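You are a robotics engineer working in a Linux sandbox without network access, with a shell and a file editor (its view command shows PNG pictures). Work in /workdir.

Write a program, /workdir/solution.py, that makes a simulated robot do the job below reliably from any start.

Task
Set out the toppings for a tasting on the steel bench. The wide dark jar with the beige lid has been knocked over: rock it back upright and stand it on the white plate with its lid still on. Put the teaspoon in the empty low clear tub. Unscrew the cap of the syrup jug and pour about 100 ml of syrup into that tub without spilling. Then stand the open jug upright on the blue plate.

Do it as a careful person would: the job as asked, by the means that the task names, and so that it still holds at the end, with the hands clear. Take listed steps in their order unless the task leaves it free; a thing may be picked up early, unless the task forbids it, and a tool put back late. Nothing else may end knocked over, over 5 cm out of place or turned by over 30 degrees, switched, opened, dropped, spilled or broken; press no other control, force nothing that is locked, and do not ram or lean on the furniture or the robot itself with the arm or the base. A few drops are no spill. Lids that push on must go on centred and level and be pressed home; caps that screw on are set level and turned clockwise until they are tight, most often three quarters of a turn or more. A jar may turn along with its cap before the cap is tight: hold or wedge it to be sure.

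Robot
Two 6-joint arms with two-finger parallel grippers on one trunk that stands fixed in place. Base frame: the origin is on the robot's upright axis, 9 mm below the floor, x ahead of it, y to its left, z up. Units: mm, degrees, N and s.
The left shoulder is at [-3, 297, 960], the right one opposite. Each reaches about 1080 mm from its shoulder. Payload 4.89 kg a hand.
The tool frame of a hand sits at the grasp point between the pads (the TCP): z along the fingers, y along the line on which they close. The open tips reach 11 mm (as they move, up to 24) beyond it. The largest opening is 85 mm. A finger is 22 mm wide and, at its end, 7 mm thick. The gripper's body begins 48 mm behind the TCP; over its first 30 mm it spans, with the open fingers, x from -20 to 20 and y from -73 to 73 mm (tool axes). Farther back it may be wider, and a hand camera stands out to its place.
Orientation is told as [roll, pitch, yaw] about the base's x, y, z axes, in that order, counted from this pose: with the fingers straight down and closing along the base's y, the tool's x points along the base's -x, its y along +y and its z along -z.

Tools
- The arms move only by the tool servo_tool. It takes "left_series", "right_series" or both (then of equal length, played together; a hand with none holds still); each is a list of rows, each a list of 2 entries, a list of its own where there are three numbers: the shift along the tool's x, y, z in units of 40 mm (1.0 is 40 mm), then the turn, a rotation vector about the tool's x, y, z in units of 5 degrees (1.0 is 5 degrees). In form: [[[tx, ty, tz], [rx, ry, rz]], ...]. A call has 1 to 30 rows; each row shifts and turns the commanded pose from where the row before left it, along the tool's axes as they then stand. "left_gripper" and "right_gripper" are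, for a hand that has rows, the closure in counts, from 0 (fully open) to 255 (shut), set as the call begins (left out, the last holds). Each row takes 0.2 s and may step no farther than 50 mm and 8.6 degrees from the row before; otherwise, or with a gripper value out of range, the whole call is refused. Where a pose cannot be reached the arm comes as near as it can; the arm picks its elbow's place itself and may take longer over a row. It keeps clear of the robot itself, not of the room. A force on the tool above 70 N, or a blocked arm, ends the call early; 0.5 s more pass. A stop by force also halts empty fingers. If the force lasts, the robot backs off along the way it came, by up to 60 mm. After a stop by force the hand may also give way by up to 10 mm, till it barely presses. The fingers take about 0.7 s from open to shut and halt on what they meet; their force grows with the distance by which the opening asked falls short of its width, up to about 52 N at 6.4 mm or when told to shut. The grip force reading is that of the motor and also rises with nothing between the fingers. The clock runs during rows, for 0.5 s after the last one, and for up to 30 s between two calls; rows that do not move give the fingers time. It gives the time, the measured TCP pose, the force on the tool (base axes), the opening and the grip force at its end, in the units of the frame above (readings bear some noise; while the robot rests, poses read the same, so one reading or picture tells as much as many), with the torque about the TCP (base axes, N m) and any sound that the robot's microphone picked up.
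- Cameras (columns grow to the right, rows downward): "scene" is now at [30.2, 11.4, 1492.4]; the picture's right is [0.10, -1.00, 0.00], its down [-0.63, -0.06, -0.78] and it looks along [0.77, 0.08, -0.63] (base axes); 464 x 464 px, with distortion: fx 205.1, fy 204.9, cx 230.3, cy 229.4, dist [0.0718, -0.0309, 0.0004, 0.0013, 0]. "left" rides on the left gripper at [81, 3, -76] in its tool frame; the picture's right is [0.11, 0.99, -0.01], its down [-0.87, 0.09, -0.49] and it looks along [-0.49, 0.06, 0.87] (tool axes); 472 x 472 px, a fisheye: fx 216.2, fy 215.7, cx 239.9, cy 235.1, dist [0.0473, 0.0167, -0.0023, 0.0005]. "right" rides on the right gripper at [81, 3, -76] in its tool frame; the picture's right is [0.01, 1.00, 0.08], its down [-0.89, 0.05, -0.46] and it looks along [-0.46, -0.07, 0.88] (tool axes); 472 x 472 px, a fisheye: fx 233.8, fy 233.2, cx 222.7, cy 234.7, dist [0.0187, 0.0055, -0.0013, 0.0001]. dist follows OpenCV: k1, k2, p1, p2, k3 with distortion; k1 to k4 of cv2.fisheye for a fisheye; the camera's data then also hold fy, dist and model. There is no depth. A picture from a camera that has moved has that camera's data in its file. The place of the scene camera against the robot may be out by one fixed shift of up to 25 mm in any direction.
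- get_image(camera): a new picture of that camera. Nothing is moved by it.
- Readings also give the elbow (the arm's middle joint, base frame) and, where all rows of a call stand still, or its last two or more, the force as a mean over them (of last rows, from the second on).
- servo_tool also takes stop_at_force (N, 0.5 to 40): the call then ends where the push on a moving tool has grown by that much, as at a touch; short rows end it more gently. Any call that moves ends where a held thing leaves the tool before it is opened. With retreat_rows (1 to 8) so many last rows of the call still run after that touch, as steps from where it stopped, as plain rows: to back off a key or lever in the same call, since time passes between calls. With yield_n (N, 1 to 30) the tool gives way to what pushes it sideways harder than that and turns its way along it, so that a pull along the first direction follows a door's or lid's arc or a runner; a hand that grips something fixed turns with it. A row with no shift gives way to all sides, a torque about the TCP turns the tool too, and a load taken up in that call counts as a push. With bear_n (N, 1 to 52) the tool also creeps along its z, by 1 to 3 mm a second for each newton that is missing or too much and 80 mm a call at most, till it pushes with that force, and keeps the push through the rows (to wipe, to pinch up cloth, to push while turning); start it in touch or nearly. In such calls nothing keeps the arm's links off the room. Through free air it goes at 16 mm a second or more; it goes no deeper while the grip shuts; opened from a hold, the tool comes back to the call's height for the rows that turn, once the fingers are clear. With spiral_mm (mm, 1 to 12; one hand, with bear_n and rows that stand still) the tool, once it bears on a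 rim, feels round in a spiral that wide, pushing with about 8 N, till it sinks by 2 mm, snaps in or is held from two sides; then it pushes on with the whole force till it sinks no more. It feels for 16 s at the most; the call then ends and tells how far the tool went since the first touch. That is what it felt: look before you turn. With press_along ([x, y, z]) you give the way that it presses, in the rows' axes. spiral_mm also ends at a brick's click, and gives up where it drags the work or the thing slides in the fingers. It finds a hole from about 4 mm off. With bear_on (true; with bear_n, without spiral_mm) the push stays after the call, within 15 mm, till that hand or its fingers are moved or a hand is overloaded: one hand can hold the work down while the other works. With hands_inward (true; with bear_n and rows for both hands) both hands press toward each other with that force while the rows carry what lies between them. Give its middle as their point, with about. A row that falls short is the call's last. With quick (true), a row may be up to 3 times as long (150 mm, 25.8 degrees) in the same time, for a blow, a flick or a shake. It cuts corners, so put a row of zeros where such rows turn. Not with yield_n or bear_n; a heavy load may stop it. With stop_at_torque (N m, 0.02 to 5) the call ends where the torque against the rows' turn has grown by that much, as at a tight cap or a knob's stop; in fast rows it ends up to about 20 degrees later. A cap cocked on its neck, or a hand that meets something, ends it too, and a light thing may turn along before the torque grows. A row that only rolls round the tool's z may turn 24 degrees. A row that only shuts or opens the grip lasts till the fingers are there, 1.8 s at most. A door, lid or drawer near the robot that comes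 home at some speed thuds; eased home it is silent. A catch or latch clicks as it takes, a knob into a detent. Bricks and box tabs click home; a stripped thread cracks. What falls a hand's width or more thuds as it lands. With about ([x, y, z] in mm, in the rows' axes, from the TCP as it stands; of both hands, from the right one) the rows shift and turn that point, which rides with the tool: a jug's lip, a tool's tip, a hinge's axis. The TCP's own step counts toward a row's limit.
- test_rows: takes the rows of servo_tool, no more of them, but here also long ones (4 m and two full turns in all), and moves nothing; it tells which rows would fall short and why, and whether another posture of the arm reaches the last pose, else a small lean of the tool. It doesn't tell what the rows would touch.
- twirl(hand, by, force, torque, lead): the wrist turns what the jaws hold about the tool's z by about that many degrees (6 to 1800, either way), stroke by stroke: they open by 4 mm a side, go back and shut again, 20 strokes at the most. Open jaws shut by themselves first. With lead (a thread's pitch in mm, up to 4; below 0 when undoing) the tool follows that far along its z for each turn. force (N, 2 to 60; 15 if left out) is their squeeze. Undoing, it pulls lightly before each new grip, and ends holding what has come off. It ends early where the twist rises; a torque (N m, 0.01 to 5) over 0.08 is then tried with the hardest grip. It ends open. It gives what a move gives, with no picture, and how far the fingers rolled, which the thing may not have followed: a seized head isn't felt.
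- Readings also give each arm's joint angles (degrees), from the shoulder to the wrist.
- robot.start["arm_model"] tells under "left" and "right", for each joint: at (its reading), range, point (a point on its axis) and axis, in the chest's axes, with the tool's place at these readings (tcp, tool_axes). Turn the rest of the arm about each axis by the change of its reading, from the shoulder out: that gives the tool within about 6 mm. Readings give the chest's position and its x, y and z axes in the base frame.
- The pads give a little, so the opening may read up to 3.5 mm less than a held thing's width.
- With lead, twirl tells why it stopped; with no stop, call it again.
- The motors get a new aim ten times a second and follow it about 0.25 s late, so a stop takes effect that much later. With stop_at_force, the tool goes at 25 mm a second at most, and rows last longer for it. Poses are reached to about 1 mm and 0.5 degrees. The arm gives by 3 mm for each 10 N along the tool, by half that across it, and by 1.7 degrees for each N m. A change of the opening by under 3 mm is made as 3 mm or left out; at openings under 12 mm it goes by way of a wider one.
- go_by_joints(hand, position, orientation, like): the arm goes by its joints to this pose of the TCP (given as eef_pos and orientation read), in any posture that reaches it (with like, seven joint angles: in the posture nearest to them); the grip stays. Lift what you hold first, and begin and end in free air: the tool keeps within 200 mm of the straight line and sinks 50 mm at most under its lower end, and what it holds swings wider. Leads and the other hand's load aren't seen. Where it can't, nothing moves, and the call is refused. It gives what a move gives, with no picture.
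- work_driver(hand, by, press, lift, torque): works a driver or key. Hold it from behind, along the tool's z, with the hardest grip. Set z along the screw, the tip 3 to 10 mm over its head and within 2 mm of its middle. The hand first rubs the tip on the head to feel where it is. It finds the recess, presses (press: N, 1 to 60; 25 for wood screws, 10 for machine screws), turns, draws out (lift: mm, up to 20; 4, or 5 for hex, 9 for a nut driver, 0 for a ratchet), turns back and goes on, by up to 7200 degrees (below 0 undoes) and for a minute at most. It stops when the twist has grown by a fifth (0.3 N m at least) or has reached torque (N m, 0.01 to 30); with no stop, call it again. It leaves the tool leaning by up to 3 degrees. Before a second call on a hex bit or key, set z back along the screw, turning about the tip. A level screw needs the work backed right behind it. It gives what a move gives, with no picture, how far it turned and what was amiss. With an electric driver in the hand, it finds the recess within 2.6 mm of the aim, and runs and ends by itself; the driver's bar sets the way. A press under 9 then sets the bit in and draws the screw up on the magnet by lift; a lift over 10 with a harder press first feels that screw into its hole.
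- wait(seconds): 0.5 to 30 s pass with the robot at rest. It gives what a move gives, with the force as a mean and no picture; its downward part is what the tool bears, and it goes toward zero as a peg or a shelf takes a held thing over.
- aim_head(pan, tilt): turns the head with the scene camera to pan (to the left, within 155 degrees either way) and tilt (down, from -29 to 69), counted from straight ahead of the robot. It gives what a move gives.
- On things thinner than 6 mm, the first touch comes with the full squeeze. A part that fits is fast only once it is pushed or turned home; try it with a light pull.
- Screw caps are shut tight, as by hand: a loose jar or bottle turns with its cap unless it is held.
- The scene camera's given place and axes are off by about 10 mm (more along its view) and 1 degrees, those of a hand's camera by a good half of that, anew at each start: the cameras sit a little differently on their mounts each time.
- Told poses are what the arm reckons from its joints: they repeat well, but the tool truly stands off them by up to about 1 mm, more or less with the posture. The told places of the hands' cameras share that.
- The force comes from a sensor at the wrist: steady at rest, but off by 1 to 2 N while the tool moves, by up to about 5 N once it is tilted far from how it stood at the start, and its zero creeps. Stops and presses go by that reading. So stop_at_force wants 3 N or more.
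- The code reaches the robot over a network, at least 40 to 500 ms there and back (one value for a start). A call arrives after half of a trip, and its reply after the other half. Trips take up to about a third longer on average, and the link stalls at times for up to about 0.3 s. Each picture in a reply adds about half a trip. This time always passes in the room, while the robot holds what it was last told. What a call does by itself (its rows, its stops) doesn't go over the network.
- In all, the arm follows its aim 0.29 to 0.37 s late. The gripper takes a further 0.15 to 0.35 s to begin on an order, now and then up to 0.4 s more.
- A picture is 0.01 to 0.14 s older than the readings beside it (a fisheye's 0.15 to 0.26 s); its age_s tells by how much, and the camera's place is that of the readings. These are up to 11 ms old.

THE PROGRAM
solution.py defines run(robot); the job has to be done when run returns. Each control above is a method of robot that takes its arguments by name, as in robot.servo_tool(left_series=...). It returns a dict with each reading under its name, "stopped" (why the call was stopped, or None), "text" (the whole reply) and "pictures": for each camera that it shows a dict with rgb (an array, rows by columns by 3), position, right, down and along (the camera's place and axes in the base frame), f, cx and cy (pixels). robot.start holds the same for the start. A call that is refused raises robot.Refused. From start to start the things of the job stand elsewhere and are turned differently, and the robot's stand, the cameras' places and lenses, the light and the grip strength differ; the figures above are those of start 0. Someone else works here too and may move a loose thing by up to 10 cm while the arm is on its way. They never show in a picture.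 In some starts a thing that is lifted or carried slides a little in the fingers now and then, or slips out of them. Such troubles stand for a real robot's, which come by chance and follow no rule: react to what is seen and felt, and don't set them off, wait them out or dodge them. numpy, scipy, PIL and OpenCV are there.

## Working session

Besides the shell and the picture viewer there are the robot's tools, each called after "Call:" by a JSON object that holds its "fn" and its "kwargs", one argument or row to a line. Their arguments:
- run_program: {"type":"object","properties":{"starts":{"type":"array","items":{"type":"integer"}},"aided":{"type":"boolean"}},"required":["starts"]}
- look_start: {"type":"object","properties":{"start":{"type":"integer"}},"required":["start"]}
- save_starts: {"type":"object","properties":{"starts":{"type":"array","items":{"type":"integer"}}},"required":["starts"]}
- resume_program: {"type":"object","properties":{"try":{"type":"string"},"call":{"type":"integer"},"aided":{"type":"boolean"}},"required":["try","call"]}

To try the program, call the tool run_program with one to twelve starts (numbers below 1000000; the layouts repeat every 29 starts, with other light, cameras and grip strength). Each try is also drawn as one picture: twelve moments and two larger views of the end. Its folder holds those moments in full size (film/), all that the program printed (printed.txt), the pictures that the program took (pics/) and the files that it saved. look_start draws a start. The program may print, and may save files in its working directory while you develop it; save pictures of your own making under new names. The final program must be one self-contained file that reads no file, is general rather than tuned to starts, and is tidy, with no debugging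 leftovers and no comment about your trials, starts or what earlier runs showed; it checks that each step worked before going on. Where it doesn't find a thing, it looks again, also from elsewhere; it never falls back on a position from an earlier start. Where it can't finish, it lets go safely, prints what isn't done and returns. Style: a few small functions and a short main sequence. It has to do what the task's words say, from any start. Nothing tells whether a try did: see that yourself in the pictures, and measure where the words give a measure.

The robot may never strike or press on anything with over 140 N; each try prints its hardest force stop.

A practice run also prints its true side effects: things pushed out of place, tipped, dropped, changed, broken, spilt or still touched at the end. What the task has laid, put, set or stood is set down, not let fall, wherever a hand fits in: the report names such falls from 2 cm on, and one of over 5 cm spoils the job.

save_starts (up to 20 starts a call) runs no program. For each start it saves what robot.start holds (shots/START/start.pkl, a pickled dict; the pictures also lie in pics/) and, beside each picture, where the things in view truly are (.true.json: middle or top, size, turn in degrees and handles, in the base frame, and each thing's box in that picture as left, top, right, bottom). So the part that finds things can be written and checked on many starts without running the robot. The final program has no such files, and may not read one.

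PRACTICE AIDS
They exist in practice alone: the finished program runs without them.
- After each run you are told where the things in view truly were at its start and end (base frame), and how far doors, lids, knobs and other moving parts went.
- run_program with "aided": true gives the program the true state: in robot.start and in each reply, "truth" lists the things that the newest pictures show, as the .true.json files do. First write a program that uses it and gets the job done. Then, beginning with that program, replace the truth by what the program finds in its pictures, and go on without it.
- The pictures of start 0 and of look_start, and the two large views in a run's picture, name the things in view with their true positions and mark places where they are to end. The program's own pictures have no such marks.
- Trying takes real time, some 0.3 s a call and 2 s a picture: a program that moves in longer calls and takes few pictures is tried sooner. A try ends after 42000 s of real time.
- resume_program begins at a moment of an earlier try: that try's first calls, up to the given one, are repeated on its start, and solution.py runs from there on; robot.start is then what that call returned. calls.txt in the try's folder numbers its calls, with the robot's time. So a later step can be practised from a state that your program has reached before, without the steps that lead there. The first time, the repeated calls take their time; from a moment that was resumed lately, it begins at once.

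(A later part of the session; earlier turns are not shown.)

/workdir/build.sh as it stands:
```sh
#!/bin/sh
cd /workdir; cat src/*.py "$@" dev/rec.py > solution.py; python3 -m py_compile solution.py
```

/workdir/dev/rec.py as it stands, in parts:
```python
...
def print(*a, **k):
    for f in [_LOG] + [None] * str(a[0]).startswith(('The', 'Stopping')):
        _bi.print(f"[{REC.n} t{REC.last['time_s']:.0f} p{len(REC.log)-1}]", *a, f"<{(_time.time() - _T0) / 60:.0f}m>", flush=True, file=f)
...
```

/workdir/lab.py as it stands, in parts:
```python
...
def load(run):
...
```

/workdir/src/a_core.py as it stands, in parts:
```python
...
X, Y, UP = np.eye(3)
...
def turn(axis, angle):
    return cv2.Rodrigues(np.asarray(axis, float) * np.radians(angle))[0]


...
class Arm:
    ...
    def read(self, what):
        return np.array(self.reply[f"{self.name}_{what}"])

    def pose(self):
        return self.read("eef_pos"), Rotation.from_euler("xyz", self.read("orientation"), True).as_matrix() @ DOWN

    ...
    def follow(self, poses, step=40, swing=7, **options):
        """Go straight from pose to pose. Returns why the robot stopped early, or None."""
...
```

Call:
{"fn": "run_program", "kwargs": {
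  "starts": [153,194,197,199,202,176,188,196,198,192,181,182],
  "aided": true
}}

```text
start 153: the program ran to its end; ended at 724 s after 300 calls; force stops 0; side effects: none; picture: runs/048_start153/film.png
truly, at the start (base frame, mm): hazelnut spread jar middle [868.0, -15.0, 896.0], turned -82.0 degrees; side plate middle [632.0, 320.0, 860.0], turned 177.0 degrees; maple syrup jug middle [638.0, -54.0, 953.0], turned 134.0 degrees; portion tub middle [847.0, -393.0, 881.0], turned -80.0 degrees; side plate middle [904.0, -150.0, 860.0], turned 98.0 degrees; teaspoon middle [966.0, -382.0, 858.0], turned -55.0 degrees; jug cap middle [641.0, -57.0, 1049.0], turned -158.0 degrees
truly, at the end (base frame, mm): hazelnut spread jar middle [633.0, 323.0, 934.0], turned 69.0 degrees; side plate middle [632.0, 321.0, 860.0], turned 177.0 degrees; maple syrup jug middle [903.0, -156.0, 959.0], turned 134.0 degrees; portion tub middle [847.0, -393.0, 881.0], turned -80.0 degrees; side plate middle [906.0, -158.0, 860.0], turned 96.0 degrees; teaspoon middle [867.0, -381.0, 897.0], turned -145.0 degrees; jar lid middle [633.0, 323.0, 1004.0], turned 69.0 degrees
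truly, parts that move: sample drawer slides from 0 (shut) to 360 (open) mm: 0 at the start, 0 to 0 on the way, 0 at the end; shop scale tare button slides from 0 (shut) to 2 (open) mm: -0 at the start, -0 to -0 on the way, -0 at the end; ticket drawer slides from 0 (shut) to 360 (open) mm: 0 at the start, 0 to 0 on the way, 0 at the end; sealer time dial turns from 0 (shut) to 180 (open) degrees: 0 at the start, 0 to 0 on the way, 0 at the end; sealer arm turns from 0 (shut) to 20 (open) degrees: -0 at the start, -0 to -0 on the way, -0 at the end
[298 t714 p60] The tasting is set out, with about 103 ml of syrup. <103m>

start 194: the program ran to its end; ended at 645 s after 284 calls; force stops 0; side effects: none; picture: runs/048_start194/film.png
truly, at the start (base frame, mm): hazelnut spread jar middle [851.0, 206.0, 889.0], turned 82.0 degrees; side plate middle [767.0, 353.0, 853.0], turned -100.0 degrees; maple syrup jug middle [759.0, 19.0, 946.0], turned -55.0 degrees; portion tub middle [786.0, -309.0, 874.0], turned 136.0 degrees; side plate middle [1017.0, -41.0, 853.0], turned -133.0 degrees; teaspoon middle [724.0, -458.0, 850.0], turned -30.0 degrees; jug cap middle [756.0, 22.0, 1042.0], turned -35.0 degrees
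truly, at the end (base frame, mm): hazelnut spread jar middle [770.0, 347.0, 927.0], turned 117.0 degrees; side plate middle [767.0, 353.0, 853.0], turned -100.0 degrees; maple syrup jug middle [1016.0, -39.0, 952.0], turned 137.0 degrees; portion tub middle [786.0, -309.0, 874.0], turned 136.0 degrees; side plate middle [1017.0, -41.0, 853.0], turned -133.0 degrees
truly, parts that move: sample drawer slides from 0 (shut) to 360 (open) mm: 0 at the start, 0 to 0 on the way, 0 at the end; sealer arm turns from 0 (shut) to 20 (open) degrees: -0 at the start, -0 to -0 on the way, -0 at the end; sealer time dial turns from 0 (shut) to 180 (open) degrees: 0 at the start, 0 to 0 on the way, 0 at the end; shop scale tare button slides from 0 (shut) to 2 (open) mm: -0 at the start, -0 to -0 on the way, -0 at the end; ticket drawer slides from 0 (shut) to 360 (open) mm: 0 at the start, 0 to 0 on the way, 0 at the end
[282 t636 p57] The tasting is set out, with about 101 ml of syrup. <94m>

start 197: the program ran to its end; ended at 677 s after 295 calls; force stops 0; side effects: none; picture: runs/048_start197/film.png
truly, at the start (base frame, mm): hazelnut spread jar middle [868.0, 134.0, 902.0], turned 81.0 degrees; side plate middle [736.0, 483.0, 866.0], turned 15.0 degrees; maple syrup jug middle [754.0, -46.0, 959.0], turned 95.0 degrees; portion tub middle [687.0, -248.0, 887.0], turned 117.0 degrees; side plate middle [1034.0, -129.0, 866.0], turned 36.0 degrees; teaspoon middle [913.0, -545.0, 863.0], turned -106.0 degrees; jug cap middle [755.0, -50.0, 1055.0], turned 120.0 degrees
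truly, at the end (base frame, mm): hazelnut spread jar middle [735.0, 483.0, 940.0], turned 97.0 degrees; side plate middle [736.0, 483.0, 866.0], turned 15.0 degrees; maple syrup jug middle [1030.0, -130.0, 965.0], turned -138.0 degrees; portion tub middle [687.0, -248.0, 887.0], turned 117.0 degrees; side plate middle [1033.0, -129.0, 866.0], turned 36.0 degrees; teaspoon middle [691.0, -228.0, 902.0], turned -105.0 degrees
truly, parts that move: sample drawer slides from 0 (shut) to 360 (open) mm: 0 at the start, 0 to 0 on the way, 0 at the end; ticket drawer slides from 0 (shut) to 360 (open) mm: 0 at the start, 0 to 0 on the way, 0 at the end; sealer arm turns from 0 (shut) to 20 (open) degrees: -0 at the start, -0 to -0 on the way, -0 at the end; sealer time dial turns from 0 (shut) to 180 (open) degrees: 0 at the start, 0 to 0 on the way, 0 at the end; shop scale tare button slides from 0 (shut) to 2 (open) mm: -0 at the start, -0 to -0 on the way, -0 at the end
[293 t666 p60] The tasting is set out, with about 100 ml of syrup. <89m>

start 199: the program ran to its end; ended at 605 s after 281 calls; force stops 0; side effects: none; picture: runs/048_start199/film.png
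truly, at the start (base frame, mm): hazelnut spread jar middle [984.0, 182.0, 935.0], turned -22.0 degrees; side plate middle [877.0, 386.0, 867.0], turned 14.0 degrees; maple syrup jug middle [872.0, 192.0, 960.0], turned 12.0 degrees; portion tub middle [726.0, -222.0, 888.0], turned -139.0 degrees; side plate middle [948.0, -70.0, 867.0], turned 107.0 degrees; teaspoon middle [865.0, -405.0, 864.0], turned -158.0 degrees
truly, at the end (base frame, mm): hazelnut spread jar middle [878.0, 385.0, 941.0], turned -21.0 degrees; side plate middle [877.0, 386.0, 867.0], turned 14.0 degrees; maple syrup jug middle [949.0, -66.0, 966.0], turned 84.0 degrees; portion tub middle [726.0, -221.0, 888.0], turned -139.0 degrees; side plate middle [948.0, -70.0, 867.0], turned 107.0 degrees; teaspoon middle [746.0, -224.0, 903.0], turned 172.0 degrees
truly, parts that move: shop scale tare button slides from 0 (shut) to 2 (open) mm: -0 at the start, -0 to -0 on the way, -0 at the end; sample drawer slides from 0 (shut) to 360 (open) mm: 0 at the start, 0 to 0 on the way, 0 at the end; sealer time dial turns from 0 (shut) to 180 (open) degrees: 0 at the start, 0 to 0 on the way, 0 at the end; sealer arm turns from 0 (shut) to 20 (open) degrees: -0 at the start, -0 to -0 on the way, -0 at the end; ticket drawer slides from 0 (shut) to 360 (open) mm: 0 at the start, 0 to 0 on the way, 0 at the end
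[280 t598 p55] The tasting is set out, with about 97 ml of syrup. <99m>

start 202: the program ran to its end; ended at 723 s after 300 calls; force stops 0; side effects: none; picture: runs/048_start202/film.png
truly, at the start (base frame, mm): hazelnut spread jar middle [794.0, 167.0, 902.0], turned 99.0 degrees; side plate middle [634.0, 359.0, 866.0], turned -87.0 degrees; maple syrup jug middle [696.0, -220.0, 959.0], turned 83.0 degrees; portion tub middle [857.0, -310.0, 886.0], turned -178.0 degrees; side plate middle [1020.0, -144.0, 866.0], turned -154.0 degrees; teaspoon middle [737.0, -365.0, 863.0], turned -124.0 degrees; jug cap middle [695.0, -224.0, 1054.0], turned 83.0 degrees
truly, at the end (base frame, mm): hazelnut spread jar middle [635.0, 358.0, 940.0], turned 110.0 degrees; side plate middle [634.0, 359.0, 866.0], turned -87.0 degrees; maple syrup jug middle [1022.0, -141.0, 965.0], turned 98.0 degrees; portion tub middle [858.0, -310.0, 886.0], turned -179.0 degrees; side plate middle [1021.0, -145.0, 866.0], turned -154.0 degrees; teaspoon middle [879.0, -301.0, 903.0], turned -155.0 degrees; jar lid middle [635.0, 358.0, 1010.0], turned 110.0 degrees
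truly, parts that move: sample drawer slides from 0 (shut) to 360 (open) mm: 0 at the start, 0 to 0 on the way, 0 at the end; sealer time dial turns from 0 (shut) to 180 (open) degrees: 0 at the start, 0 to 0 on the way, 0 at the end; sealer arm turns from 0 (shut) to 20 (open) degrees: -0 at the start, -0 to -0 on the way, -0 at the end; shop scale tare button slides from 0 (shut) to 2 (open) mm: -0 at the start, -0 to -0 on the way, -0 at the end; ticket drawer slides from 0 (shut) to 360 (open) mm: 0 at the start, 0 to 0 on the way, 0 at the end
[298 t713 p59] The tasting is set out, with about 97 ml of syrup. <101m>

start 176: the program ran to its end; ended at 625 s after 320 calls; force stops 0; side effects: none; picture: runs/048_start176/film.png
truly, at the start (base frame, mm): hazelnut spread jar middle [852.0, 110.0, 893.0], turned 87.0 degrees; side plate middle [810.0, 309.0, 857.0], turned -172.0 degrees; maple syrup jug middle [680.0, 95.0, 949.0], turned 94.0 degrees; portion tub middle [679.0, -362.0, 877.0], turned 46.0 degrees; side plate middle [981.0, -124.0, 857.0], turned -167.0 degrees; teaspoon middle [797.0, -397.0, 854.0], turned 47.0 degrees; jug cap middle [681.0, 92.0, 1045.0], turned 141.0 degrees
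truly, at the end (base frame, mm): hazelnut spread jar middle [807.0, 307.0, 930.0], turned 54.0 degrees; side plate middle [810.0, 309.0, 857.0], turned -172.0 degrees; maple syrup jug middle [981.0, -122.0, 955.0], turned 109.0 degrees; portion tub middle [699.0, -425.0, 877.0], turned 46.0 degrees; side plate middle [981.0, -124.0, 857.0], turned -167.0 degrees; teaspoon middle [686.0, -440.0, 892.0], turned 47.0 degrees
truly, parts that move: sample drawer slides from 0 (shut) to 360 (open) mm: 0 at the start, 0 to 0 on the way, 0 at the end; shop scale tare button slides from 0 (shut) to 2 (open) mm: -0 at the start, -0 to -0 on the way, -0 at the end; sealer time dial turns from 0 (shut) to 180 (open) degrees: 0 at the start, 0 to 0 on the way, 0 at the end; sealer arm turns from 0 (shut) to 20 (open) degrees: -0 at the start, -0 to -0 on the way, -0 at the end; ticket drawer slides from 0 (shut) to 360 (open) mm: 0 at the start, 0 to 0 on the way, 0 at the end
[319 t619 p64] The tasting is set out, with about 95 ml of syrup. <95m>

start 188: the program ran to its end; ended at 551 s after 271 calls; force stops 0; side effects: none; picture: runs/048_start188/film.png
truly, at the start (base frame, mm): hazelnut spread jar middle [882.0, 264.0, 898.0], turned 88.0 degrees; side plate middle [787.0, 477.0, 863.0], turned -162.0 degrees; maple syrup jug middle [770.0, -159.0, 955.0], turned -115.0 degrees; portion tub middle [752.0, -326.0, 883.0], turned -107.0 degrees; side plate middle [999.0, 29.0, 863.0], turned -93.0 degrees; teaspoon middle [1011.0, -446.0, 860.0], turned -142.0 degrees; jug cap middle [772.0, -156.0, 1051.0], turned -71.0 degrees
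truly, at the end (base frame, mm): hazelnut spread jar middle [786.0, 481.0, 937.0], turned 146.0 degrees; side plate middle [787.0, 477.0, 863.0], turned -162.0 degrees; maple syrup jug middle [998.0, 32.0, 962.0], turned 144.0 degrees; portion tub middle [752.0, -326.0, 883.0], turned -107.0 degrees; side plate middle [999.0, 29.0, 863.0], turned -93.0 degrees; teaspoon middle [773.0, -326.0, 899.0], turned 168.0 degrees; mini oven door middle [129.0, -785.0, 1016.0], turned to -0.0 degrees (shut 0.0, open 88.0)
truly, parts that move: mini oven door turns from 0 (shut) to 88 (open) degrees: -0 at the start, -0 to -0 on the way, -0 at the end; sample drawer slides from 0 (shut) to 360 (open) mm: 0 at the start, 0 to 0 on the way, 0 at the end; sealer time dial turns from 0 (shut) to 180 (open) degrees: 0 at the start, 0 to 0 on the way, 0 at the end; sealer arm turns from 0 (shut) to 20 (open) degrees: -0 at the start, -0 to -0 on the way, -0 at the end; shop scale tare button slides from 0 (shut) to 2 (open) mm: -0 at the start, -0 to -0 on the way, -0 at the end; ticket drawer slides from 0 (shut) to 360 (open) mm: 0 at the start, 0 to 0 on the way, 0 at the end
[270 t545 p54] The tasting is set out, with about 98 ml of syrup. <96m>

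start 196: the program crashed; ended at 956 s after 460 calls; force stops 0; side effects: none; picture: runs/048_start196/film.png
truly, at the start (base frame, mm): hazelnut spread jar middle [845.0, 264.0, 900.0], turned 99.0 degrees; side plate middle [744.0, 390.0, 864.0], turned -176.0 degrees; maple syrup jug middle [892.0, -170.0, 957.0], turned -173.0 degrees; portion tub middle [851.0, -403.0, 885.0], turned 169.0 degrees; side plate middle [987.0, 75.0, 864.0], turned 14.0 degrees; teaspoon middle [914.0, -273.0, 861.0], turned 170.0 degrees; jug cap middle [896.0, -169.0, 1053.0], turned -161.0 degrees
truly, at the end (base frame, mm): hazelnut spread jar middle [745.0, 386.0, 938.0], turned 27.0 degrees; side plate middle [744.0, 390.0, 864.0], turned -176.0 degrees; maple syrup jug middle [794.0, -124.0, 957.0], turned 125.0 degrees; portion tub middle [852.0, -404.0, 885.0], turned 169.0 degrees; side plate middle [987.0, 75.0, 864.0], turned 14.0 degrees; teaspoon middle [872.0, -408.0, 900.0], turned 175.0 degrees; jug cap middle [797.0, -127.0, 1053.0], turned 137.0 degrees; sponge middle [982.0, -572.0, 871.0]; sealer time dial middle [1124.0, -295.0, 885.0], turned to 0.0 degrees (shut 0.0, open 180.0); sealer arm middle [1175.0, -424.0, 1004.0], turned to -0.0 degrees (shut 0.0, open 20.0)
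truly, parts that move: mini oven door turns from 0 (shut) to 88 (open) degrees: -0 at the start, -0 to -0 on the way, -0 at the end; sealer time dial turns from 0 (shut) to 180 (open) degrees: 0 at the start, 0 to 0 on the way, 0 at the end; sealer arm turns from 0 (shut) to 20 (open) degrees: -0 at the start, -0 to -0 on the way, -0 at the end; sample drawer slides from 0 (shut) to 360 (open) mm: 0 at the start, 0 to 0 on the way, 0 at the end; shop scale tare button slides from 0 (shut) to 2 (open) mm: -0 at the start, -0 to -0 on the way, -0 at the end; ticket drawer slides from 0 (shut) to 360 (open) mm: 0 at the start, 0 to 0 on the way, 0 at the end
, line 1428, in run
    try: _run(REC)
         ~~~~^^^^^
  File "solution.py", line 1340, in run
    persist(STEPS[undone[0]], bench)
    ~~~~~~~^^^^^^^^^^^^^^^^^^^^^^^^^
  File "solution.py", line 1386, in g
    try: r = f(*a, **k)
             ~^^^^^^^^^
  File "solution.py", line 1326, in persist
    if step(bench):
       ~~~~^^^^^^^
  File "solution.py", line 1226, in open_syrup
    find_tub(bench)
    ~~~~~~~~^^^^^^^
  File "solution.py", line 1053, in find_tub
    at, _ = bench.things[bench.locate("tub")]
                         ~~~~~~~~~~~~^^^^^^^
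  File "solution.py", line 674, in locate
    return self.note(names, sightings) or self.hunt(names, self.survey())
           ~~~~~~~~~^^^^^^^^^^^^^^^^^^
  File "solution.py", line 653, in note
    for sighting in sightings:
                    ^^^^^^^^^
  File "solution.py", line 672, in <genexpr>
    sightings = (self.examine(names, name, self.things[name][0], side)
                 ~~~~~~~~~~~~^^^^^^^^^^^^^^^^^^^^^^^^^^^^^^^^^^^^^^^^^
  File "solution.py", line 1386, in g
    try: r = f(*a, **k)
             ~^^^^^^^^^
  File "solution.py", line 636, in examine
    view = self.inspect(name, near, side)
  File "solution.py", line 610, in inspect
    return self.look(*sight, self.clear_side(*sight, side))
           ~~~~~~~~~^^^^^^^^^^^^^^^^^^^^^^^^^^^^^^^^^^^^^^^
  File "solution.py", line 603, in look
    self.go(arm, pose)
    ~~~~~~~^^^^^^^^^^^
  File "solution.py", line 576, in go
    arm.travel(pose, self.level + OVERHEAD)
    ~~~~~~~~~~^^^^^^^^^^^^^^^^^^^^^^^^^^^^^
  File "solution.py", line 189, in travel
    self.move(*[self.forward(q) for a, b in zip(stops, stops[1:])
    ~~~~~~~~~^^^^^^^^^^^^^^^^^^^^^^^^^^^^^^^^^^^^^^^^^^^^^^^^^^^^
                for q in np.linspace(a, b, int(np.ceil(abs(b - a).max() / 12)) + 1)[1:]], pose, step=48, swing=8)
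                ^^^^^^^^^^^^^^^^^^^^^^^^^^^^^^^^^^^^^^^^^^^^^^^^^^^^^^^^^^^^^^^^^^^^^^^^^^^^^^^^^^^^^^^^^^^^^^^^^
  File "solution.py", line 173, in move
    why = self.follow(poses, **options)
  File "solution.py", line 165, in follow
    self.send(rows[first:first + 30], **options)
    ~~~~~~~~~^^^^^^^^^^^^^^^^^^^^^^^^^^^^^^^^^^^
  File "solution.py", line 151, in send
    self.reply = self.robot.servo_tool(**{f"{self.name}_series": rows}, **options)
                 ~~~~~~~~~~~~~~~~~~~~~^^^^^^^^^^^^^^^^^^^^^^^^^^^^^^^^^^^^^^^^^^^^
  File "solution.py", line 1368, in g
    assert s.n < 460, 'dev limit'
           ^^^^^^^^^
AssertionError: dev limit

start 198: the program ran to its end; ended at 636 s after 298 calls; force stops 0; side effects: none; picture: runs/048_start198/film.png
truly, at the start (base frame, mm): hazelnut spread jar middle [686.0, -573.0, 902.0], turned -97.0 degrees; side plate middle [817.0, -381.0, 866.0], turned 102.0 degrees; maple syrup jug middle [557.0, -549.0, 958.0], turned -102.0 degrees; portion tub middle [381.0, -664.0, 886.0], turned 147.0 degrees; side plate middle [541.0, -838.0, 866.0], turned 155.0 degrees; teaspoon middle [182.0, -868.0, 863.0], turned -13.0 degrees; jug cap middle [558.0, -545.0, 1054.0], turned -46.0 degrees
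truly, at the end (base frame, mm): hazelnut spread jar middle [818.0, -385.0, 939.0], turned 27.0 degrees; side plate middle [817.0, -381.0, 866.0], turned 102.0 degrees; maple syrup jug middle [538.0, -842.0, 964.0], turned -163.0 degrees; portion tub middle [382.0, -665.0, 886.0], turned 147.0 degrees; side plate middle [541.0, -839.0, 866.0], turned 155.0 degrees; teaspoon middle [371.0, -648.0, 901.0], turned -58.0 degrees
truly, parts that move: sample drawer slides from 0 (shut) to 360 (open) mm: 0 at the start, 0 to 0 on the way, 0 at the end; sealer time dial turns from 0 (shut) to 180 (open) degrees: 0 at the start, 0 to 0 on the way, 0 at the end; sealer arm turns from 0 (shut) to 20 (open) degrees: -0 at the start, -0 to -0 on the way, -0 at the end; ticket drawer slides from 0 (shut) to 360 (open) mm: 0 at the start, 0 to 0 on the way, 0 at the end; shop scale tare button slides from 0 (shut) to 2 (open) mm: -0 at the start, -0 to -0 on the way, -0 at the end
[297 t632 p61] The tasting is set out, with about 98 ml of syrup. <85m>

start 192: the simulator could not run this start; take another

start 181: the program ran to its end; ended at 646 s after 331 calls; force stops 0; side effects: none; picture: runs/048_start181/film.png
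truly, at the start (base frame, mm): hazelnut spread jar middle [702.0, 181.0, 908.0], turned 89.0 degrees; side plate middle [700.0, 182.0, 864.0], turned 153.0 degrees; maple syrup jug middle [727.0, -114.0, 957.0], turned 123.0 degrees; portion tub middle [838.0, -330.0, 885.0], turned 93.0 degrees; side plate middle [931.0, -152.0, 864.0], turned 96.0 degrees; teaspoon middle [812.0, -532.0, 862.0], turned -80.0 degrees; jug cap middle [729.0, -118.0, 1052.0], turned 123.0 degrees
truly, at the end (base frame, mm): hazelnut spread jar middle [701.0, 178.0, 938.0], turned 42.0 degrees; side plate middle [703.0, 180.0, 864.0], turned 155.0 degrees; maple syrup jug middle [932.0, -154.0, 963.0], turned -94.0 degrees; portion tub middle [838.0, -331.0, 885.0], turned 93.0 degrees; side plate middle [931.0, -152.0, 864.0], turned 96.0 degrees; teaspoon middle [837.0, -310.0, 900.0], turned -80.0 degrees
truly, parts that move: sample drawer slides from 0 (shut) to 360 (open) mm: 0 at the start, 0 to 0 on the way, 0 at the end; shop scale tare button slides from 0 (shut) to 2 (open) mm: -0 at the start, -0 to -0 on the way, -0 at the end; label printer lid turns from 0 (shut) to 100 (open) degrees: -0 at the start, -0 to -0 on the way, -0 at the end; print key slides from 0 (shut) to 2 (open) mm: -0 at the start, -0 to -0 on the way, -0 at the end; sweets key slides from 0 (shut) to 2 (open) mm: -0 at the start, -0 to -0 on the way, -0 at the end; pastry key slides from 0 (shut) to 2 (open) mm: -0 at the start, -0 to -0 on the way, -0 at the end; rolls key slides from 0 (shut) to 2 (open) mm: -0 at the start, -0 to -0 on the way, -0 at the end; sealer time dial turns from 0 (shut) to 180 (open) degrees: 0 at the start, 0 to 0 on the way, 0 at the end
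[329 t638 p73] The tasting is set out, with about 97 ml of syrup. <100m>

start 182: the program ran to its end; ended at 727 s after 317 calls; force stops 0; side effects: none; picture: runs/048_start182/film.png
truly, at the start (base frame, mm): hazelnut spread jar middle [761.0, 13.0, 896.0], turned 96.0 degrees; side plate middle [632.0, 320.0, 860.0], turned 177.0 degrees; maple syrup jug middle [638.0, -55.0, 953.0], turned 134.0 degrees; portion tub middle [847.0, -393.0, 881.0], turned -80.0 degrees; side plate middle [904.0, -150.0, 860.0], turned 98.0 degrees; teaspoon middle [965.0, -382.0, 858.0], turned -55.0 degrees; jug cap middle [641.0, -57.0, 1049.0], turned -158.0 degrees; jar lid middle [691.0, 6.0, 896.0], turned 96.0 degrees
truly, at the end (base frame, mm): hazelnut spread jar middle [635.0, 324.0, 934.0], turned 76.0 degrees; side plate middle [632.0, 320.0, 860.0], turned 177.0 degrees; maple syrup jug middle [901.0, -147.0, 959.0], turned 134.0 degrees; portion tub middle [847.0, -394.0, 881.0], turned -80.0 degrees; side plate middle [904.0, -150.0, 860.0], turned 98.0 degrees; teaspoon middle [864.0, -383.0, 896.0], turned -144.0 degrees; jar lid middle [635.0, 324.0, 1004.0], turned 76.0 degrees
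truly, parts that move: sample drawer slides from 0 (shut) to 360 (open) mm: 0 at the start, 0 to 0 on the way, 0 at the end; ticket drawer slides from 0 (shut) to 360 (open) mm: 0 at the start, 0 to 0 on the way, 0 at the end; sealer time dial turns from 0 (shut) to 180 (open) degrees: 0 at the start, 0 to 0 on the way, 0 at the end; sealer arm turns from 0 (shut) to 20 (open) degrees: -0 at the start, -0 to -0 on the way, -0 at the end; shop scale tare button slides from 0 (shut) to 2 (open) mm: -0 at the start, -0 to -0 on the way, -0 at the end
[316 t720 p63] The tasting is set out, with about 98 ml of syrup. <100m>
```

```bash
cd /workdir; cat runs/048_start196/log.txt | cut -c1-150 | grep -v "true \[" | head -75; grep -H "Looking" runs/048_*/log.txt | grep -v start196 | cut -c1-150; sed -n 1,40p runs/048_start181/log.txt | cut -c1-150
```

```text
[0 t0 p-1] ===== take_stock <0m>
[20 t38 p5] see jug 1.65 [ 895.5 -170.8  853.5] 187 err [-0.5 -1.3 -0.5] 0 tilt 0 <1m>
[24 t49 p6] see lying jar 1.50 [776.5 251.5 853.5] 11 err [ 0.7 -1.6  6.5] 2 tilt 90 <1m>
[27 t54 p7] see white plate 1.90 [747.8 386.8 853.5] 0 err [ 3.8 -3.2 -0.5]  tilt 0 <2m>
[30 t58 p8] see blue plate 2.45 [987.9  71.3 853.5] 0 err [ 0.9 -3.7 -0.5]  tilt 0 <2m>
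[34 t71 p9] see spoon 1.27 [ 867.7 -266.1  853.5] 170 err [-0.  -1.3 -0.5] 0 tilt 0 <2m>
[37 t76 p10] see tub 1.66 [ 851.8 -405.1  853.5] 0 err [ 0.8 -2.1 -0.5]  tilt 0 <2m>
[40 t88 p10] STOP stopped in row 23 (right hand): the force on the tool changed by as much as was asked; the commanded pose now  <3m>
[42 t91 p10] level 853.5 853.7 [854.0] <3m>
[42 t91 p10] ===== stand_jar <3m>
[46 t100 p11] see white plate 1.81 [747.5 386.8 853.7] 0 err [ 3.5 -3.2 -0.3]  tilt 0 <3m>
[49 t104 p12] see lying jar 1.54 [776.6 251.5 853.7] 11 err [ 0.8 -1.6  6.7] 2 tilt 90 <3m>
[49 t104 p12] approach lying jar left pitch 50 <3m>
[52 t107 p13] DEV hover lying jar 0.75 [0.6 1.6 0. ] <3m>
[56 t114 p13] grip 81.2 57.4 <3m>
[64 t132 p14] see white plate 1.93 [747.2 386.2 853.7] 0 err [ 3.2 -3.8 -0.3]  tilt 0 <4m>
[67 t137 p15] see jar 1.46 [970.1 286.4 853.7] 0 err [ 1.1  0.4 -0.3]  tilt 0 <4m>
[67 t137 p15] approach jar left pitch 70 <4m>
[70 t143 p16] DEV hover jar 0.74 [ 1.5 -1.2  0. ] <4m>
[74 t150 p16] grip 80.8 56.9 <5m>
[78 t156 p17] DEV target white plate 0.33 [1.  1.4 0. ] <5m>
[86 t168 p18] see white plate 1.21 [746.2 386.8 853.7] 0 err [ 2.2 -3.2 -0.3]  tilt 0 <5m>
[89 t170 p19] see jar 1.44 [746.6 383.7 859.7] 0 err [ 1.6 -2.3 -1.3]  tilt 0 <5m>
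[89 t170 p19] ===== put_spoon <5m>
[93 t178 p20] see tub 1.66 [ 852.1 -405.1  853.7] 0 err [ 1.1 -2.1 -0.3]  tilt 0 <5m>
[96 t182 p21] DEV leaning 0.15 [ 855.1 -402.1   40. ] <6m>
[99 t186 p22] see spoon 1.29 [ 868.2 -265.9  853.7] 170 err [ 0.4 -1.1 -0.3] 0 tilt 0 <6m>
[99 t186 p22] approach spoon right pitch 75 <6m>
[102 t191 p23] DEV hover spoon 0.52 [-0.   0.8  0. ] <6m>
[106 t198 p23] grip 7.7 57.8 <6m>
[111 t210 p24] DEV target tub 0.63 [ 1.  -1.2  0. ] <6m>
[120 t230 p25] see tub 1.64 [ 853.6 -406.9  853.7] 0 err [ 1.6 -2.9 -0.3]  tilt 0 <7m>
[123 t234 p26] DEV leaning 0.82 [ 850.6 -406.9  172. ] <7m>
[123 t234 p26] ===== open_syrup <7m>
[126 t237 p27] see tub 1.62 [ 852.8 -408.4  853.7] 0 err [ 0.8 -4.4 -0.3]  tilt 0 <7m>
[129 t244 p28] see jug 1.68 [ 895.8 -170.8  853.7] 186 err [-0.2 -1.3 -0.3] -1 tilt 0 <7m>
[129 t244 p28] approach jug right pitch 65 <7m>
[133 t255 p29] DEV hover jug 0.82 [1.  1.4 0. ] <8m>
[137 t262 p29] grip 40.2 56.7 <8m>
[147 t278 p30] see tub 1.64 [ 852.8 -408.   853.7] 0 err [ 0.8 -4.  -0.3]  tilt 0 <9m>
[150 t284 p31] see jug 1.63 [ 797.2 -129.7  853.7] 126 err [-0.1 -1.4 -0.3] 1 tilt 0 <9m>
[150 t284 p31] approach jug right pitch 90 <9m>
[153 t288 p32] DEV hover jug 0.79 [-0.3  0.6  0. ] <9m>
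[157 t295 p32] grip 40.9 57.0 <9m>
[158 t298 p32] DEV loosen 10 0.28 [-0.9  1.6 18.5] 58.1 <9m>
[160 t303 p32] DEV loosen 15 0.36 [ 0.2  1.2 27.6] 57.8 <10m>
[162 t308 p32] DEV loosen 20 0.46 [ 0.4  3.4 36.6] 57.1 <10m>
[168 t321 p32] grip 40.2 56.2 <11m>
[174 t340 p32] grip 40.9 56.8 <11m>
[178 t350 p32] DEV lift 1 10.03 40.9 <12m>
[184 t364 p32] grip 40.9 57.7 <13m>
[188 t374 p32] DEV lift 2 11.3 40.9 <13m>
[194 t388 p32] grip 40.9 57.6 <14m>
[198 t398 p32] DEV lift 3 10.67 40.9 <14m>
[202 t403 p32] Looking again, as the cap doesn't come off. <15m>
[205 t410 p33] see tub 1.62 [ 852.1 -406.5  853.7] 0 err [ 0.1 -2.5 -0.3]  tilt 0 <15m>
[208 t414 p34] see jug 1.59 [ 798.4 -128.4  853.7] 334 err [ 0.  -2.2 -0.3] 0 tilt 0 <15m>
[208 t414 p34] approach jug right pitch 90 <15m>
[211 t418 p35] DEV hover jug 0.71 [0.  0.6 0. ] <15m>
[215 t425 p35] grip 40.9 57.0 <15m>
[225 t447 p36] see tub 1.60 [ 852.1 -407.   853.7] 0 err [ 0.1 -3.  -0.3]  tilt 0 <17m>
[228 t450 p37] see jug 1.69 [ 799.4 -129.   853.7] 127 err [ 0.1 -1.7 -0.3] 3 tilt 0 <17m>
[228 t450 p37] approach jug right pitch 90 <17m>
[231 t454 p38] DEV hover jug 0.78 [0.  0.6 0. ] <17m>
[235 t461 p38] grip 40.9 57.7 <17m>
[236 t464 p38] DEV loosen 10 0.29 [-0.4  0.9 18.3] 57.3 <18m>
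[238 t469 p38] DEV loosen 15 0.37 [ 1.2  2.1 28.8] 58.0 <18m>
[240 t475 p38] DEV loosen 20 0.43 [ 0.2  2.  36.1] 57.4 <18m>
[246 t487 p38] grip 40.9 58.1 <19m>
[252 t506 p38] grip 40.9 56.9 <20m>
[256 t516 p38] DEV lift 1 11.03 40.9 <20m>
[262 t530 p38] grip 40.9 56.8 <21m>
[266 t540 p38] DEV lift 2 9.62 40.9 <22m>
[272 t554 p38] grip 40.9 57.8 <22m>
[276 t564 p38] DEV lift 3 11.459999999999999 40.9 <23m>
runs/048_start153/log.txt:[67 t175 p14] Looking again, as the jug was in the way. <5m>
runs/048_start176/log.txt:[66 t141 p14] Looking again, as the jug was in the way. <5m>
runs/048_start176/log.txt:[140 t277 p28] Looking again, as the tub has moved. <10m>
runs/048_start182/log.txt:[67 t172 p14] Looking again, as the jug was in the way. <5m>
runs/048_start182/log.txt:[85 t210 p17] Looking again, as the left arm stopped in row 8 (left hand): the held thing left the tool; the commanded pose 
runs/048_start197/log.txt:[109 t249 p23] Looking again, as the right arm stopped in row 8 (right hand): the force on the tool changed by as much as wa
runs/048_start198/log.txt:[62 t140 p14] Looking again, as the jug was in the way. <5m>
runs/048_start199/log.txt:[67 t164 p14] Looking again, as the jug was in the way. <5m>
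runs/048_start202/log.txt:[118 t286 p24] Looking again, as the tub has moved. <8m>
[0 t0 p-1] ===== take_stock <0m>
[20 t38 p5] see jug 1.45 [ 730.1 -117.6  857. ] 123 err [ 0.9 -0.2  3. ] 0 tilt 0 <1m>
[24 t50 p6] see lying jar 1.44 [632.  181.7 857. ] 358 err [ 0.  -0.6 16. ] -1 tilt 92 <2m>
[27 t57 p7] WEAK white plate 0.44 [1021.9  635.9  857. ] 0 err [321.9 453.9   3. ]  tilt 0 <2m>
[30 t60 p8] WEAK white plate 0.25 [1078.1  647.   857. ] 0 err [378.1 465.    3. ]  tilt 0 <2m>
[34 t69 p9] WEAK white plate 0.42 [ 718.5 -690.9  857. ] 0 err [-212.5 -538.9    3. ]  tilt 0 <2m>
[54 t105 p15] WEAK white plate 0.50 [1120.  -216.2  857. ] 0 err [189.  -64.2   3. ]  tilt 0 <3m>
[57 t109 p16] WEAK white plate 0.41 [957.6  43.4 857. ] 0 err [ 26.6 195.4   3. ]  tilt 0 <3m>
[60 t114 p17] WEAK white plate 0.43 [1059.6    0.   857. ] 0 err [128.6 152.    3. ]  tilt 0 <3m>
[81 t158 p23] WEAK white plate 0.26 [1211.6  748.1  857. ] 0 err [511.6 566.1   3. ]  tilt 0 <5m>
[84 t163 p24] see white plate 1.30 [695.9 178.7 857. ] 0 err [-4.1 -3.3  3. ]  tilt 0 <5m>
[87 t168 p25] see blue plate 2.46 [ 928.7 -156.7  857. ] 0 err [-2.3 -4.7  3. ]  tilt 0 <5m>
[91 t181 p26] see spoon 1.00 [ 823.7 -576.2  857. ] 281 err [3.5 2.1 3. ] 1 tilt 0 <5m>
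[94 t186 p27] see tub 1.62 [ 838.8 -328.3  857. ] 0 err [0.8 1.7 3. ]  tilt 0 <6m>
[98 t204 p27] STOP stopped in row 24 (left hand): the force on the tool changed by as much as was asked; the commanded pose now l <6m>
[100 t207 p27] level 857.0 854.6 [854.0] <6m>
[100 t207 p27] ===== stand_jar <6m>
[103 t213 p28] see white plate 1.14 [696.8 178.5 854.6] 0 err [-3.2 -3.5  0.6]  tilt 0 <6m>
[106 t215 p29] see lying jar 1.39 [632.4 182.1 854.6] 360 err [ 0.4 -0.1 13.6] 1 tilt 92 <6m>
[106 t215 p29] approach lying jar left pitch 42 <6m>
[109 t220 p30] DEV hover lying jar 0.52 [ 6.4 -2.   0. ] <6m>
[113 t227 p30] grip 80.4 28.6 <7m>
[121 t244 p31] see white plate 1.28 [700.8 176.5 854.6] 0 err [-2.2 -3.5  0.6]  tilt 0 <7m>
[124 t247 p32] see jar 1.65 [684.  177.7 860.6] 0 err [-2.  -2.3 -0.4]  tilt 0 <8m>
[124 t247 p32] approach jar left pitch 90 <8m>
[127 t250 p33] DEV hover jar 0.82 [1.8 0.9 0. ] <8m>
[131 t257 p33] grip 80.7 28.0 <8m>
[135 t261 p34] DEV target white plate 0.51 [0.5 2.  0. ] <8m>
[143 t274 p35] see white plate 1.30 [699.9 176.4 854.6] 0 err [-3.1 -3.6  0.6]  tilt 0 <8m>
[146 t277 p36] see jar 1.66 [699.2 176.  860.6] 0 err [-1.8 -2.  -0.4]  tilt 0 <8m>
[146 t277 p36] ===== put_spoon <8m>
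[150 t287 p37] see tub 1.61 [ 840.5 -328.3  854.6] 0 err [2.5 1.7 0.6]  tilt 0 <9m>
[153 t291 p38] DEV leaning 0.02 [ 843.5 -325.3   28. ] <9m>
[156 t295 p39] WEAK spoon 0.99 [ 823.2 -576.7  854.6] 281 err [3.1 1.6 0.6] 1 tilt 0 <9m>
[159 t300 p40] see spoon 1.30 [ 822.9 -575.4  854.6] 281 err [2.8 2.9 0.6] 1 tilt 0 <9m>
[159 t300 p40] approach spoon right pitch 90 <9m>
[162 t309 p41] DEV hover spoon 0.6 [-0.4 -1.1  0. ] <9m>
[166 t316 p41] grip 7.2 29.1 <9m>
[170 t323 p42] DEV target tub 0.36 [-3.2 -0.8  0. ] <10m>
[178 t340 p43] see tub 1.60 [ 840.3 -329.   854.6] 0 err [2.3 2.  0.6]  tilt 0 <10m>
```

```bash
cd /workdir && grep -H "DEV loosen" runs/0[34]*/log.txt | sed 's/runs.//; s/.log.txt:\[[^]]*\] DEV loosen//' | cut -c1-70 | awk '{if ($1!=p) printf "\n%s:", $1; p=$1; $1=""; printf "%s |", $0}' | sed 's/<[0-9]*m>//g' | cut -c1-200; echo; python3 - <<'E'
import pickle,numpy as np
r=pickle.load(open('/workdir/runs/048_start196/rec.pkl','rb'))
for n,c in r['calls']:
    if 156<=n<=180: print(n,c['time_s'],c['right_eef_pos'],c['right_orientation'],c['right_force'],c['right_wrist_torque'],c['right_opening'])
E
ls runs | awk -F_ '{print $1}' | uniq | tr '\n' ' '; ls tmp dev
```

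```text
034_start0: 10 0.06 [ 2.4 4.9 20.5] 50.9 |
034_start21: 10 0.03 [ 0.7 2.6 20.4] 20.1 |
035_start0: 10 0.07 [ 2.9 4.4 20. ] 51.3 |
035_start13: 10 0.04 [-2.5 -0.5 19.4] 90.8 |
035_start21: 10 0.01 [-0.4 0.9 20. ] 19.9 |
035_start9: 10 0.04 [ 0.5 -1.1 22.5] 72.0 |
037_start1: 10 0.04 [ 1.8 2.2 18.7] 72.7  |
037_start14: 10 0.06 [ 1.8 -1.7 18.2] 51.6  |
037_start15: 10 0.02 [ 0.9 -0.6 20.8] 76.1  |
037_start16: 10 0.38 [ 0.9 0.3 21.4] 32.6  | 15 0.09 [-3.6 -0.4 35.2] 32.6  |
037_start17: 10 0.03 [-0.1 1. 21.9] 33.7  |
037_start4: 10 0.03 [ 1.5 2.6 18.8] 83.4  |
037_start5: 10 0.04 [ 0.5 6.6 18.4] 56.1  |
037_start6: 10 0.07 [ 1. 0. 20.4] 85.5  |
037_start8: 10 0.06 [-1.7 -0.8 19.5] 29.9  |
041_start14: 10 0.06 [-1.5 -3. 19.7] 50.8  |
041_start2: 10 0.07 [-0.2 1.4 18.3] 20.7  |
041_start22: 10 0.04 [ 3.4 5. 19.1] 80.0  |
041_start24: 10 0.04 [ 0.3 2.8 21.4] 53.8  |
043_start106: 10 0.06 [-2.4 1.7 23.8] 36.5  |
043_start108: 10 0.12 [ 2. 2.7 20. ] 46.1  |
043_start113: 10 0.09 [ 1.3 1. 21.2] 73.4  |
043_start114: 10 0.07 [-1.3 -0.5 21.4] 31.8  |
043_start116: 10 0.03 [ 0.6 1.7 19.7] 94.0  |
043_start123: 10 0.24 [-0.4 0.5 18.2] 62.9  | 15 0.04 [-2. -5.4 29.7] 62.8  |
043_start125: 10 0.04 [ 3.7 2.8 21. ] 90.0  |
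043_start126: 10 0.06 [-3.4 -4. 19.9] 89.9  |
047_start146: 10 0.04 [ 0.1 -0.1 18.9] 38.9  |
047_start148: 10 0.02 [-1.1 -0.3 19.4] 64.9  |
047_start149: 10 0.01 [-0.2 -0.8 18.2] 53.4  |
047_start150: 10 0.03 [ 1.7 -0.1 21.2] 83.8  |
047_start151: 10 0.06 [-0.8 -0.9 19.8] 41.8  |
047_start153: 10 0.04 [-0.8 2.3 21.6] 57.3  |
047_start156: 10 0.04 [ 0.3 -3.2 18.3] 91.2  |
047_start157: 10 0.01 [-0.4 -1.1 21.7] 66.3  |
047_start158: 10 0.01 [-1.3 -0.8 17.5] 88.2  |
047_start160: 10 0.01 [ 2. 1.2 20.2] 57.9  |
047_start161: 10 0.02 [-0.1 2.2 22.2] 33.9  |
047_start162: 10 0.15 [-0.7 0.9 19.4] 84.0  | 15 0.1 [ 3.8 -0.2 30.3] 84.8  |
048_start153: 10 0.05 [-0.2 2.2 19.8] 57.9  |
048_start176: 10 0.06 [ 0.8 2.6 19.5] 72.8  |
048_start181: 10 0.12 [-1.6 -3.4 22.4] 29.0  |
048_start182: 10 0.05 [-3. -1.7 22.7] 85.6  |
048_start188: 10 0.04 [-2.6 -1.2 18.7] 71.9  |
048_start194: 10 0.07 [ 1.3 0.6 19.4] 57.9  |
048_start196: 10 0.28 [-0.9 1.6 18.5] 58.1  | 15 0.36 [ 0.2 1.2 27.6] 57.8  | 20 0.46 [ 0.4 3.4 36.6] 57.1  | 10 0.29 [-0.4 0.9 18.3] 57.3  | 15 0.37 [ 1.2 2.1 28.8] 58.0  | 20 0.43 [ 0.2 2. 36.1] 57.
048_start197: 10 0.05 [-1.6 -0.7 19. ] 81.9  |
048_start198: 10 0.05 [ 2.2 3.6 22.4] 41.6  |
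048_start199: 10 0.05 [ 0.6 -0.2 17.6] 78.1  |
048_start202: 10 0.04 [-1.3 -3.8 22.9] 47.9  |

156 292.6 [797.4, -128.9, 1070.5] [0.2, 0.2, -23.7] [0.3, 0.7, 0.6] [-0.13, 0.02, 0.0] 60.5
157 294.8 [797.4, -129.0, 1070.7] [0.1, 0.2, -23.6] [0.5, 0.5, 0.4] [-0.08, 0.05, 0.0] 40.9
158 298.1 [796.7, -129.2, 1070.6] [0.1, -0.1, 5.9] [-0.9, 1.6, 18.5] [-0.22, 0.3, -0.28] 40.9
159 299.4 [796.9, -129.2, 1070.7] [0.1, 0.0, 6.2] [0.3, 1.2, 0.1] [-0.17, 0.05, -0.1] 40.9
160 302.8 [796.0, -128.2, 1070.4] [0.1, -0.3, 36.0] [0.2, 1.2, 27.6] [-0.02, 0.52, -0.36] 40.9
161 304.3 [796.9, -128.6, 1070.7] [0.2, -0.1, 36.5] [-1.5, 0.2, 0.4] [-0.09, 0.1, -0.01] 40.9
162 308.4 [795.7, -128.8, 1070.6] [0.1, -0.5, 65.8] [0.4, 3.4, 36.6] [-0.12, 0.76, -0.46] 40.9
163 310.3 [796.9, -128.4, 1070.7] [0.3, -0.3, 66.6] [-1.3, 0.9, -0.7] [0.03, 0.27, 0.03] 40.9
164 311.7 [796.9, -128.4, 1070.7] [0.1, 0.2, 66.7] [1.0, 1.0, -0.8] [-0.15, 0.13, -0.01] 60.5
165 316.2 [797.1, -128.4, 1070.4] [-0.1, 0.2, -83.7] [0.5, -0.6, -0.6] [0.07, 0.06, -0.02] 60.5
166 317.2 [797.1, -128.4, 1070.4] [-0.1, 0.2, -83.5] [0.4, -0.6, -0.6] [0.07, 0.04, -0.02] 60.5
167 318.8 [797.1, -128.4, 1070.4] [-0.1, 0.2, -83.5] [0.4, -0.3, -0.1] [0.03, 0.05, -0.03] 60.5
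168 321.0 [797.0, -128.4, 1070.5] [-0.1, 0.2, -83.5] [0.6, -0.4, -0.2] [0.05, 0.09, -0.01] 40.2
169 327.1 [798.0, -128.7, 1070.8] [-0.1, 0.1, 126.6] [-0.3, 0.0, -6.5] [0.0, -0.08, -0.02] 40.2
170 328.8 [798.0, -128.7, 1070.8] [-0.1, 0.1, 126.5] [-0.2, -0.1, -0.4] [0.0, -0.05, -0.03] 59.8
171 335.1 [797.0, -129.0, 1073.5] [0.1, 0.0, -83.7] [0.6, 0.9, -1.0] [-0.11, 0.09, -0.02] 59.8
172 336.2 [796.9, -129.0, 1073.5] [0.1, 0.0, -83.5] [0.5, 0.6, -1.1] [-0.09, 0.07, -0.02] 59.8
173 337.7 [797.0, -129.0, 1073.5] [0.1, 0.0, -83.5] [0.6, 0.8, -1.2] [-0.11, 0.09, -0.02] 59.8
174 339.8 [797.1, -129.0, 1073.8] [0.2, 0.0, -83.5] [1.1, 0.9, -1.2] [-0.12, 0.15, -0.02] 40.9
175 345.9 [797.7, -129.5, 1073.9] [0.2, 0.0, 126.6] [-0.4, 0.6, -6.5] [-0.12, -0.04, -0.03] 40.9
176 347.2 [798.1, -129.3, 1082.8] [0.3, 0.0, 126.5] [0.3, 0.0, -10.4] [0.01, 0.01, -0.03] 40.9
177 348.3 [797.6, -129.5, 1083.7] [0.3, 0.0, 126.5] [0.5, 0.5, -11.0] [-0.07, 0.08, -0.03] 40.9
178 349.9 [797.6, -129.5, 1083.7] [0.2, 0.0, 126.5] [0.7, 0.3, -11.2] [-0.05, 0.1, -0.03] 40.9
179 351.2 [797.9, -129.3, 1076.0] [0.2, 0.0, 126.5] [0.4, 0.3, -10.0] [-0.05, 0.04, 0.0] 40.9
180 352.6 [797.2, -129.2, 1076.1] [0.0, -0.3, 126.5] [0.6, 1.3, -0.7] [-0.21, 0.07, -0.01] 60.5
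004 005 006 007 008 009 010 011 012 013 014 015 016 017 018 019 020 021 022 023 024 025 026 027 028 029 030 031 032 033 034 035 036 037 038 039 040 041 042 043 044 045 046 047 048 dev:
base.py
cam.py
collect.py
e1.py
e10.py
e11.py
e12.py
e13.py
e14.py
e15.py
e16.py
e17.py
e18.py
e19.py
e2.py
e20.py
e21.py
e3.py
e4.py
e5.py
e6.py
e7.py
e8.py
e9.py
oj.py
rec.py

tmp:
chaos.py
chaos_jar.py
chaos_spoon.py
chaos_spoon2.py
det_before.txt
edges.pkl
g0.py
g1.py
g2.py
g3.py
g4.py
h0.py
h1.py
h2.py
h3.py
hv.py
jugs.pkl
lens_031_start16.pkl
lens_031_start21.pkl
lens_031_start25.pkl
lens_031_start39.pkl
lens_031_start58.pkl
lens_031_start59.pkl
lens_031_start60.pkl
lens_031_start61.pkl
lens_031_start62.pkl
lens_031_start63.pkl
lens_031_start64.pkl
lens_031_start71.pkl
lens_032_start0.pkl
lens_032_start2.pkl
lens_033_start0.pkl
lens_033_start13.pkl
lens_033_start2.pkl
lens_033_start9.pkl
lens_034_start0.pkl
lens_034_start13.pkl
lens_034_start21.pkl
lens_034_start9.pkl
lens_035_start0.pkl
lens_035_start13.pkl
lens_035_start21.pkl
lens_035_start9.pkl
lens_036_start9.pkl
lens_037_start1.pkl
lens_037_start12.pkl
lens_037_start14.pkl
lens_037_start15.pkl
lens_037_start16.pkl
lens_037_start17.pkl
lens_037_start24.pkl
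lens_037_start3.pkl
lens_037_start4.pkl
lens_037_start5.pkl
lens_037_start6.pkl
lens_037_start8.pkl
lens_038_start1.pkl
lens_038_start12.pkl
lens_038_start13.pkl
lens_038_start17.pkl
lens_038_start3.pkl
lens_038_start5.pkl
lens_039_start1.pkl
lens_039_start12.pkl
lens_039_start13.pkl
lens_039_start17.pkl
lens_039_start3.pkl
lens_039_start5.pkl
lens_040_start1.pkl
lens_040_start12.pkl
lens_040_start13.pkl
lens_040_start17.pkl
lens_040_start18.pkl
lens_040_start19.pkl
lens_040_start20.pkl
lens_040_start24.pkl
lens_040_start25.pkl
lens_040_start3.pkl
lens_040_start5.pkl
lens_040_start6.pkl
lens_041_start14.pkl
lens_041_start2.pkl
lens_041_start22.pkl
lens_041_start24.pkl
lens_043_start105.pkl
lens_043_start106.pkl
lens_043_start108.pkl
lens_043_start113.pkl
lens_043_start114.pkl
lens_043_start116.pkl
lens_043_start123.pkl
lens_043_start125.pkl
lens_043_start126.pkl
lens_044_start0.pkl
lens_044_start1.pkl
lens_044_start105.pkl
lens_044_start113.pkl
lens_044_start12.pkl
lens_044_start2.pkl
lens_044_start3.pkl
lens_044_start4.pkl
lens_044_start5.pkl
lens_044_start6.pkl
lens_044_start8.pkl
lens_044_start9.pkl
m1.png
m2.png
mk.py
p1.py
plan.txt
plan1.txt
q.py
rk.py
rk2.py
rock.py
rock2.py
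s0.py
s1.py
sp.pkl
sp.py
sp2.py
sp_top.pkl
spoons.pkl
spr.pkl
src_037
state.py
t1.py
t2.py
t3.py
t4.py
t5.py
t6.py
t7.py
t8.py
t9.py
targets.pkl
tubs.pkl
two.py
weigh.py
x.py
```

```bash
cd /workdir && cat resume.py tmp/mk.py; grep -n "^15[0-9]" runs/048_start196/calls.txt | cut -c1-120; cat > tmp/x.py <<'E'

def _go(robot):
    arm = Arm(robot, 'right') if 'right' in robot.start.get('pictures', {}) else None
E
cat src/a_core.py > solution.py; cat >> solution.py <<'E'

def run(robot):
    arm = Arm.__new__(Arm); arm.robot, arm.name, arm.reply = robot, 'right', robot.start
    arm.aim = arm.pose(); place, axes = arm.aim
    for press in (20, 24, 28, 32, 35):
        arm.follow([(place - press * UP, axes)], step=4)
        for k in range(3):
            axes = turn(UP, 7) @ axes
            why = arm.follow([(place - press * UP, axes)], swing=2)
            print(press, k, why, arm.read('eef_pos'), arm.read('orientation'), arm.read('force'), arm.read('wrist_torque'))
        if abs(arm.read('wrist_torque')[2]) < 0.15: break
E
```

```text
"""python3 resume.py RUN STEP [extra.py]: builds a solution that starts at that step"""
import sys,pickle,os,re
run,step=sys.argv[1:3]
n=[int(m) for m in re.findall(r'\[(\d+) t\d+ p-?\d+\] ===== '+step,open(f'runs/{run}/log.txt').read())][0]
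st=pickle.load(open(f'runs/{run}/rec.pkl','rb'))['states'][n]
open('tmp/state.py','w').write(f'\n_RESUME={n,step,st!r}\n'.replace(repr(repr(st)),repr(st)))
os.system('./build.sh tmp/state.py '+' '.join(sys.argv[3:]));print('resume',run,'at call',n)
import pickle,numpy as np,os
st=pickle.load(open('runs/041_start24/rec.pkl','rb'))
s,active,arms=pickle.loads(st['states'][39])
s['homes']={'white plate':s['things']['white plate'][0]};s['alarms']=[]
s['things'].pop('lying jar');s['things']['jar']=(np.array([712,-480,854.8]),0);s['things']['jug']=(np.array([319.4,-802.4,854.8]),256)
from scipy.spatial.transform import Rotation
r=dict(st['calls'])[98]
for a in arms: a['aim']=(np.array(r[a['name']+'_eef_pos']),Rotation.from_euler('xyz',r[a['name']+'_orientation'],True).as_matrix()@np.diag([-1.,1,-1]))
open('tmp/state.py','w').write(f'\n_RESUME={98,"stand_jar",pickle.dumps((s,active,arms))!r}\nSTEPS=dict(list(STEPS.items())[:2])\n')
os.system('./build.sh tmp/state.py')
150:150 283.6 s get_image
151:151 286.9 s servo_tool
152:152 287.8 s servo_tool
153:153 287.9 s get_image
154:154 289.5 s servo_tool
155:155 290.4 s servo_tool
156:156 292.6 s servo_tool
157:157 294.8 s servo_tool
158:158 298.1 s servo_tool
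159:159 299.4 s servo_tool
```

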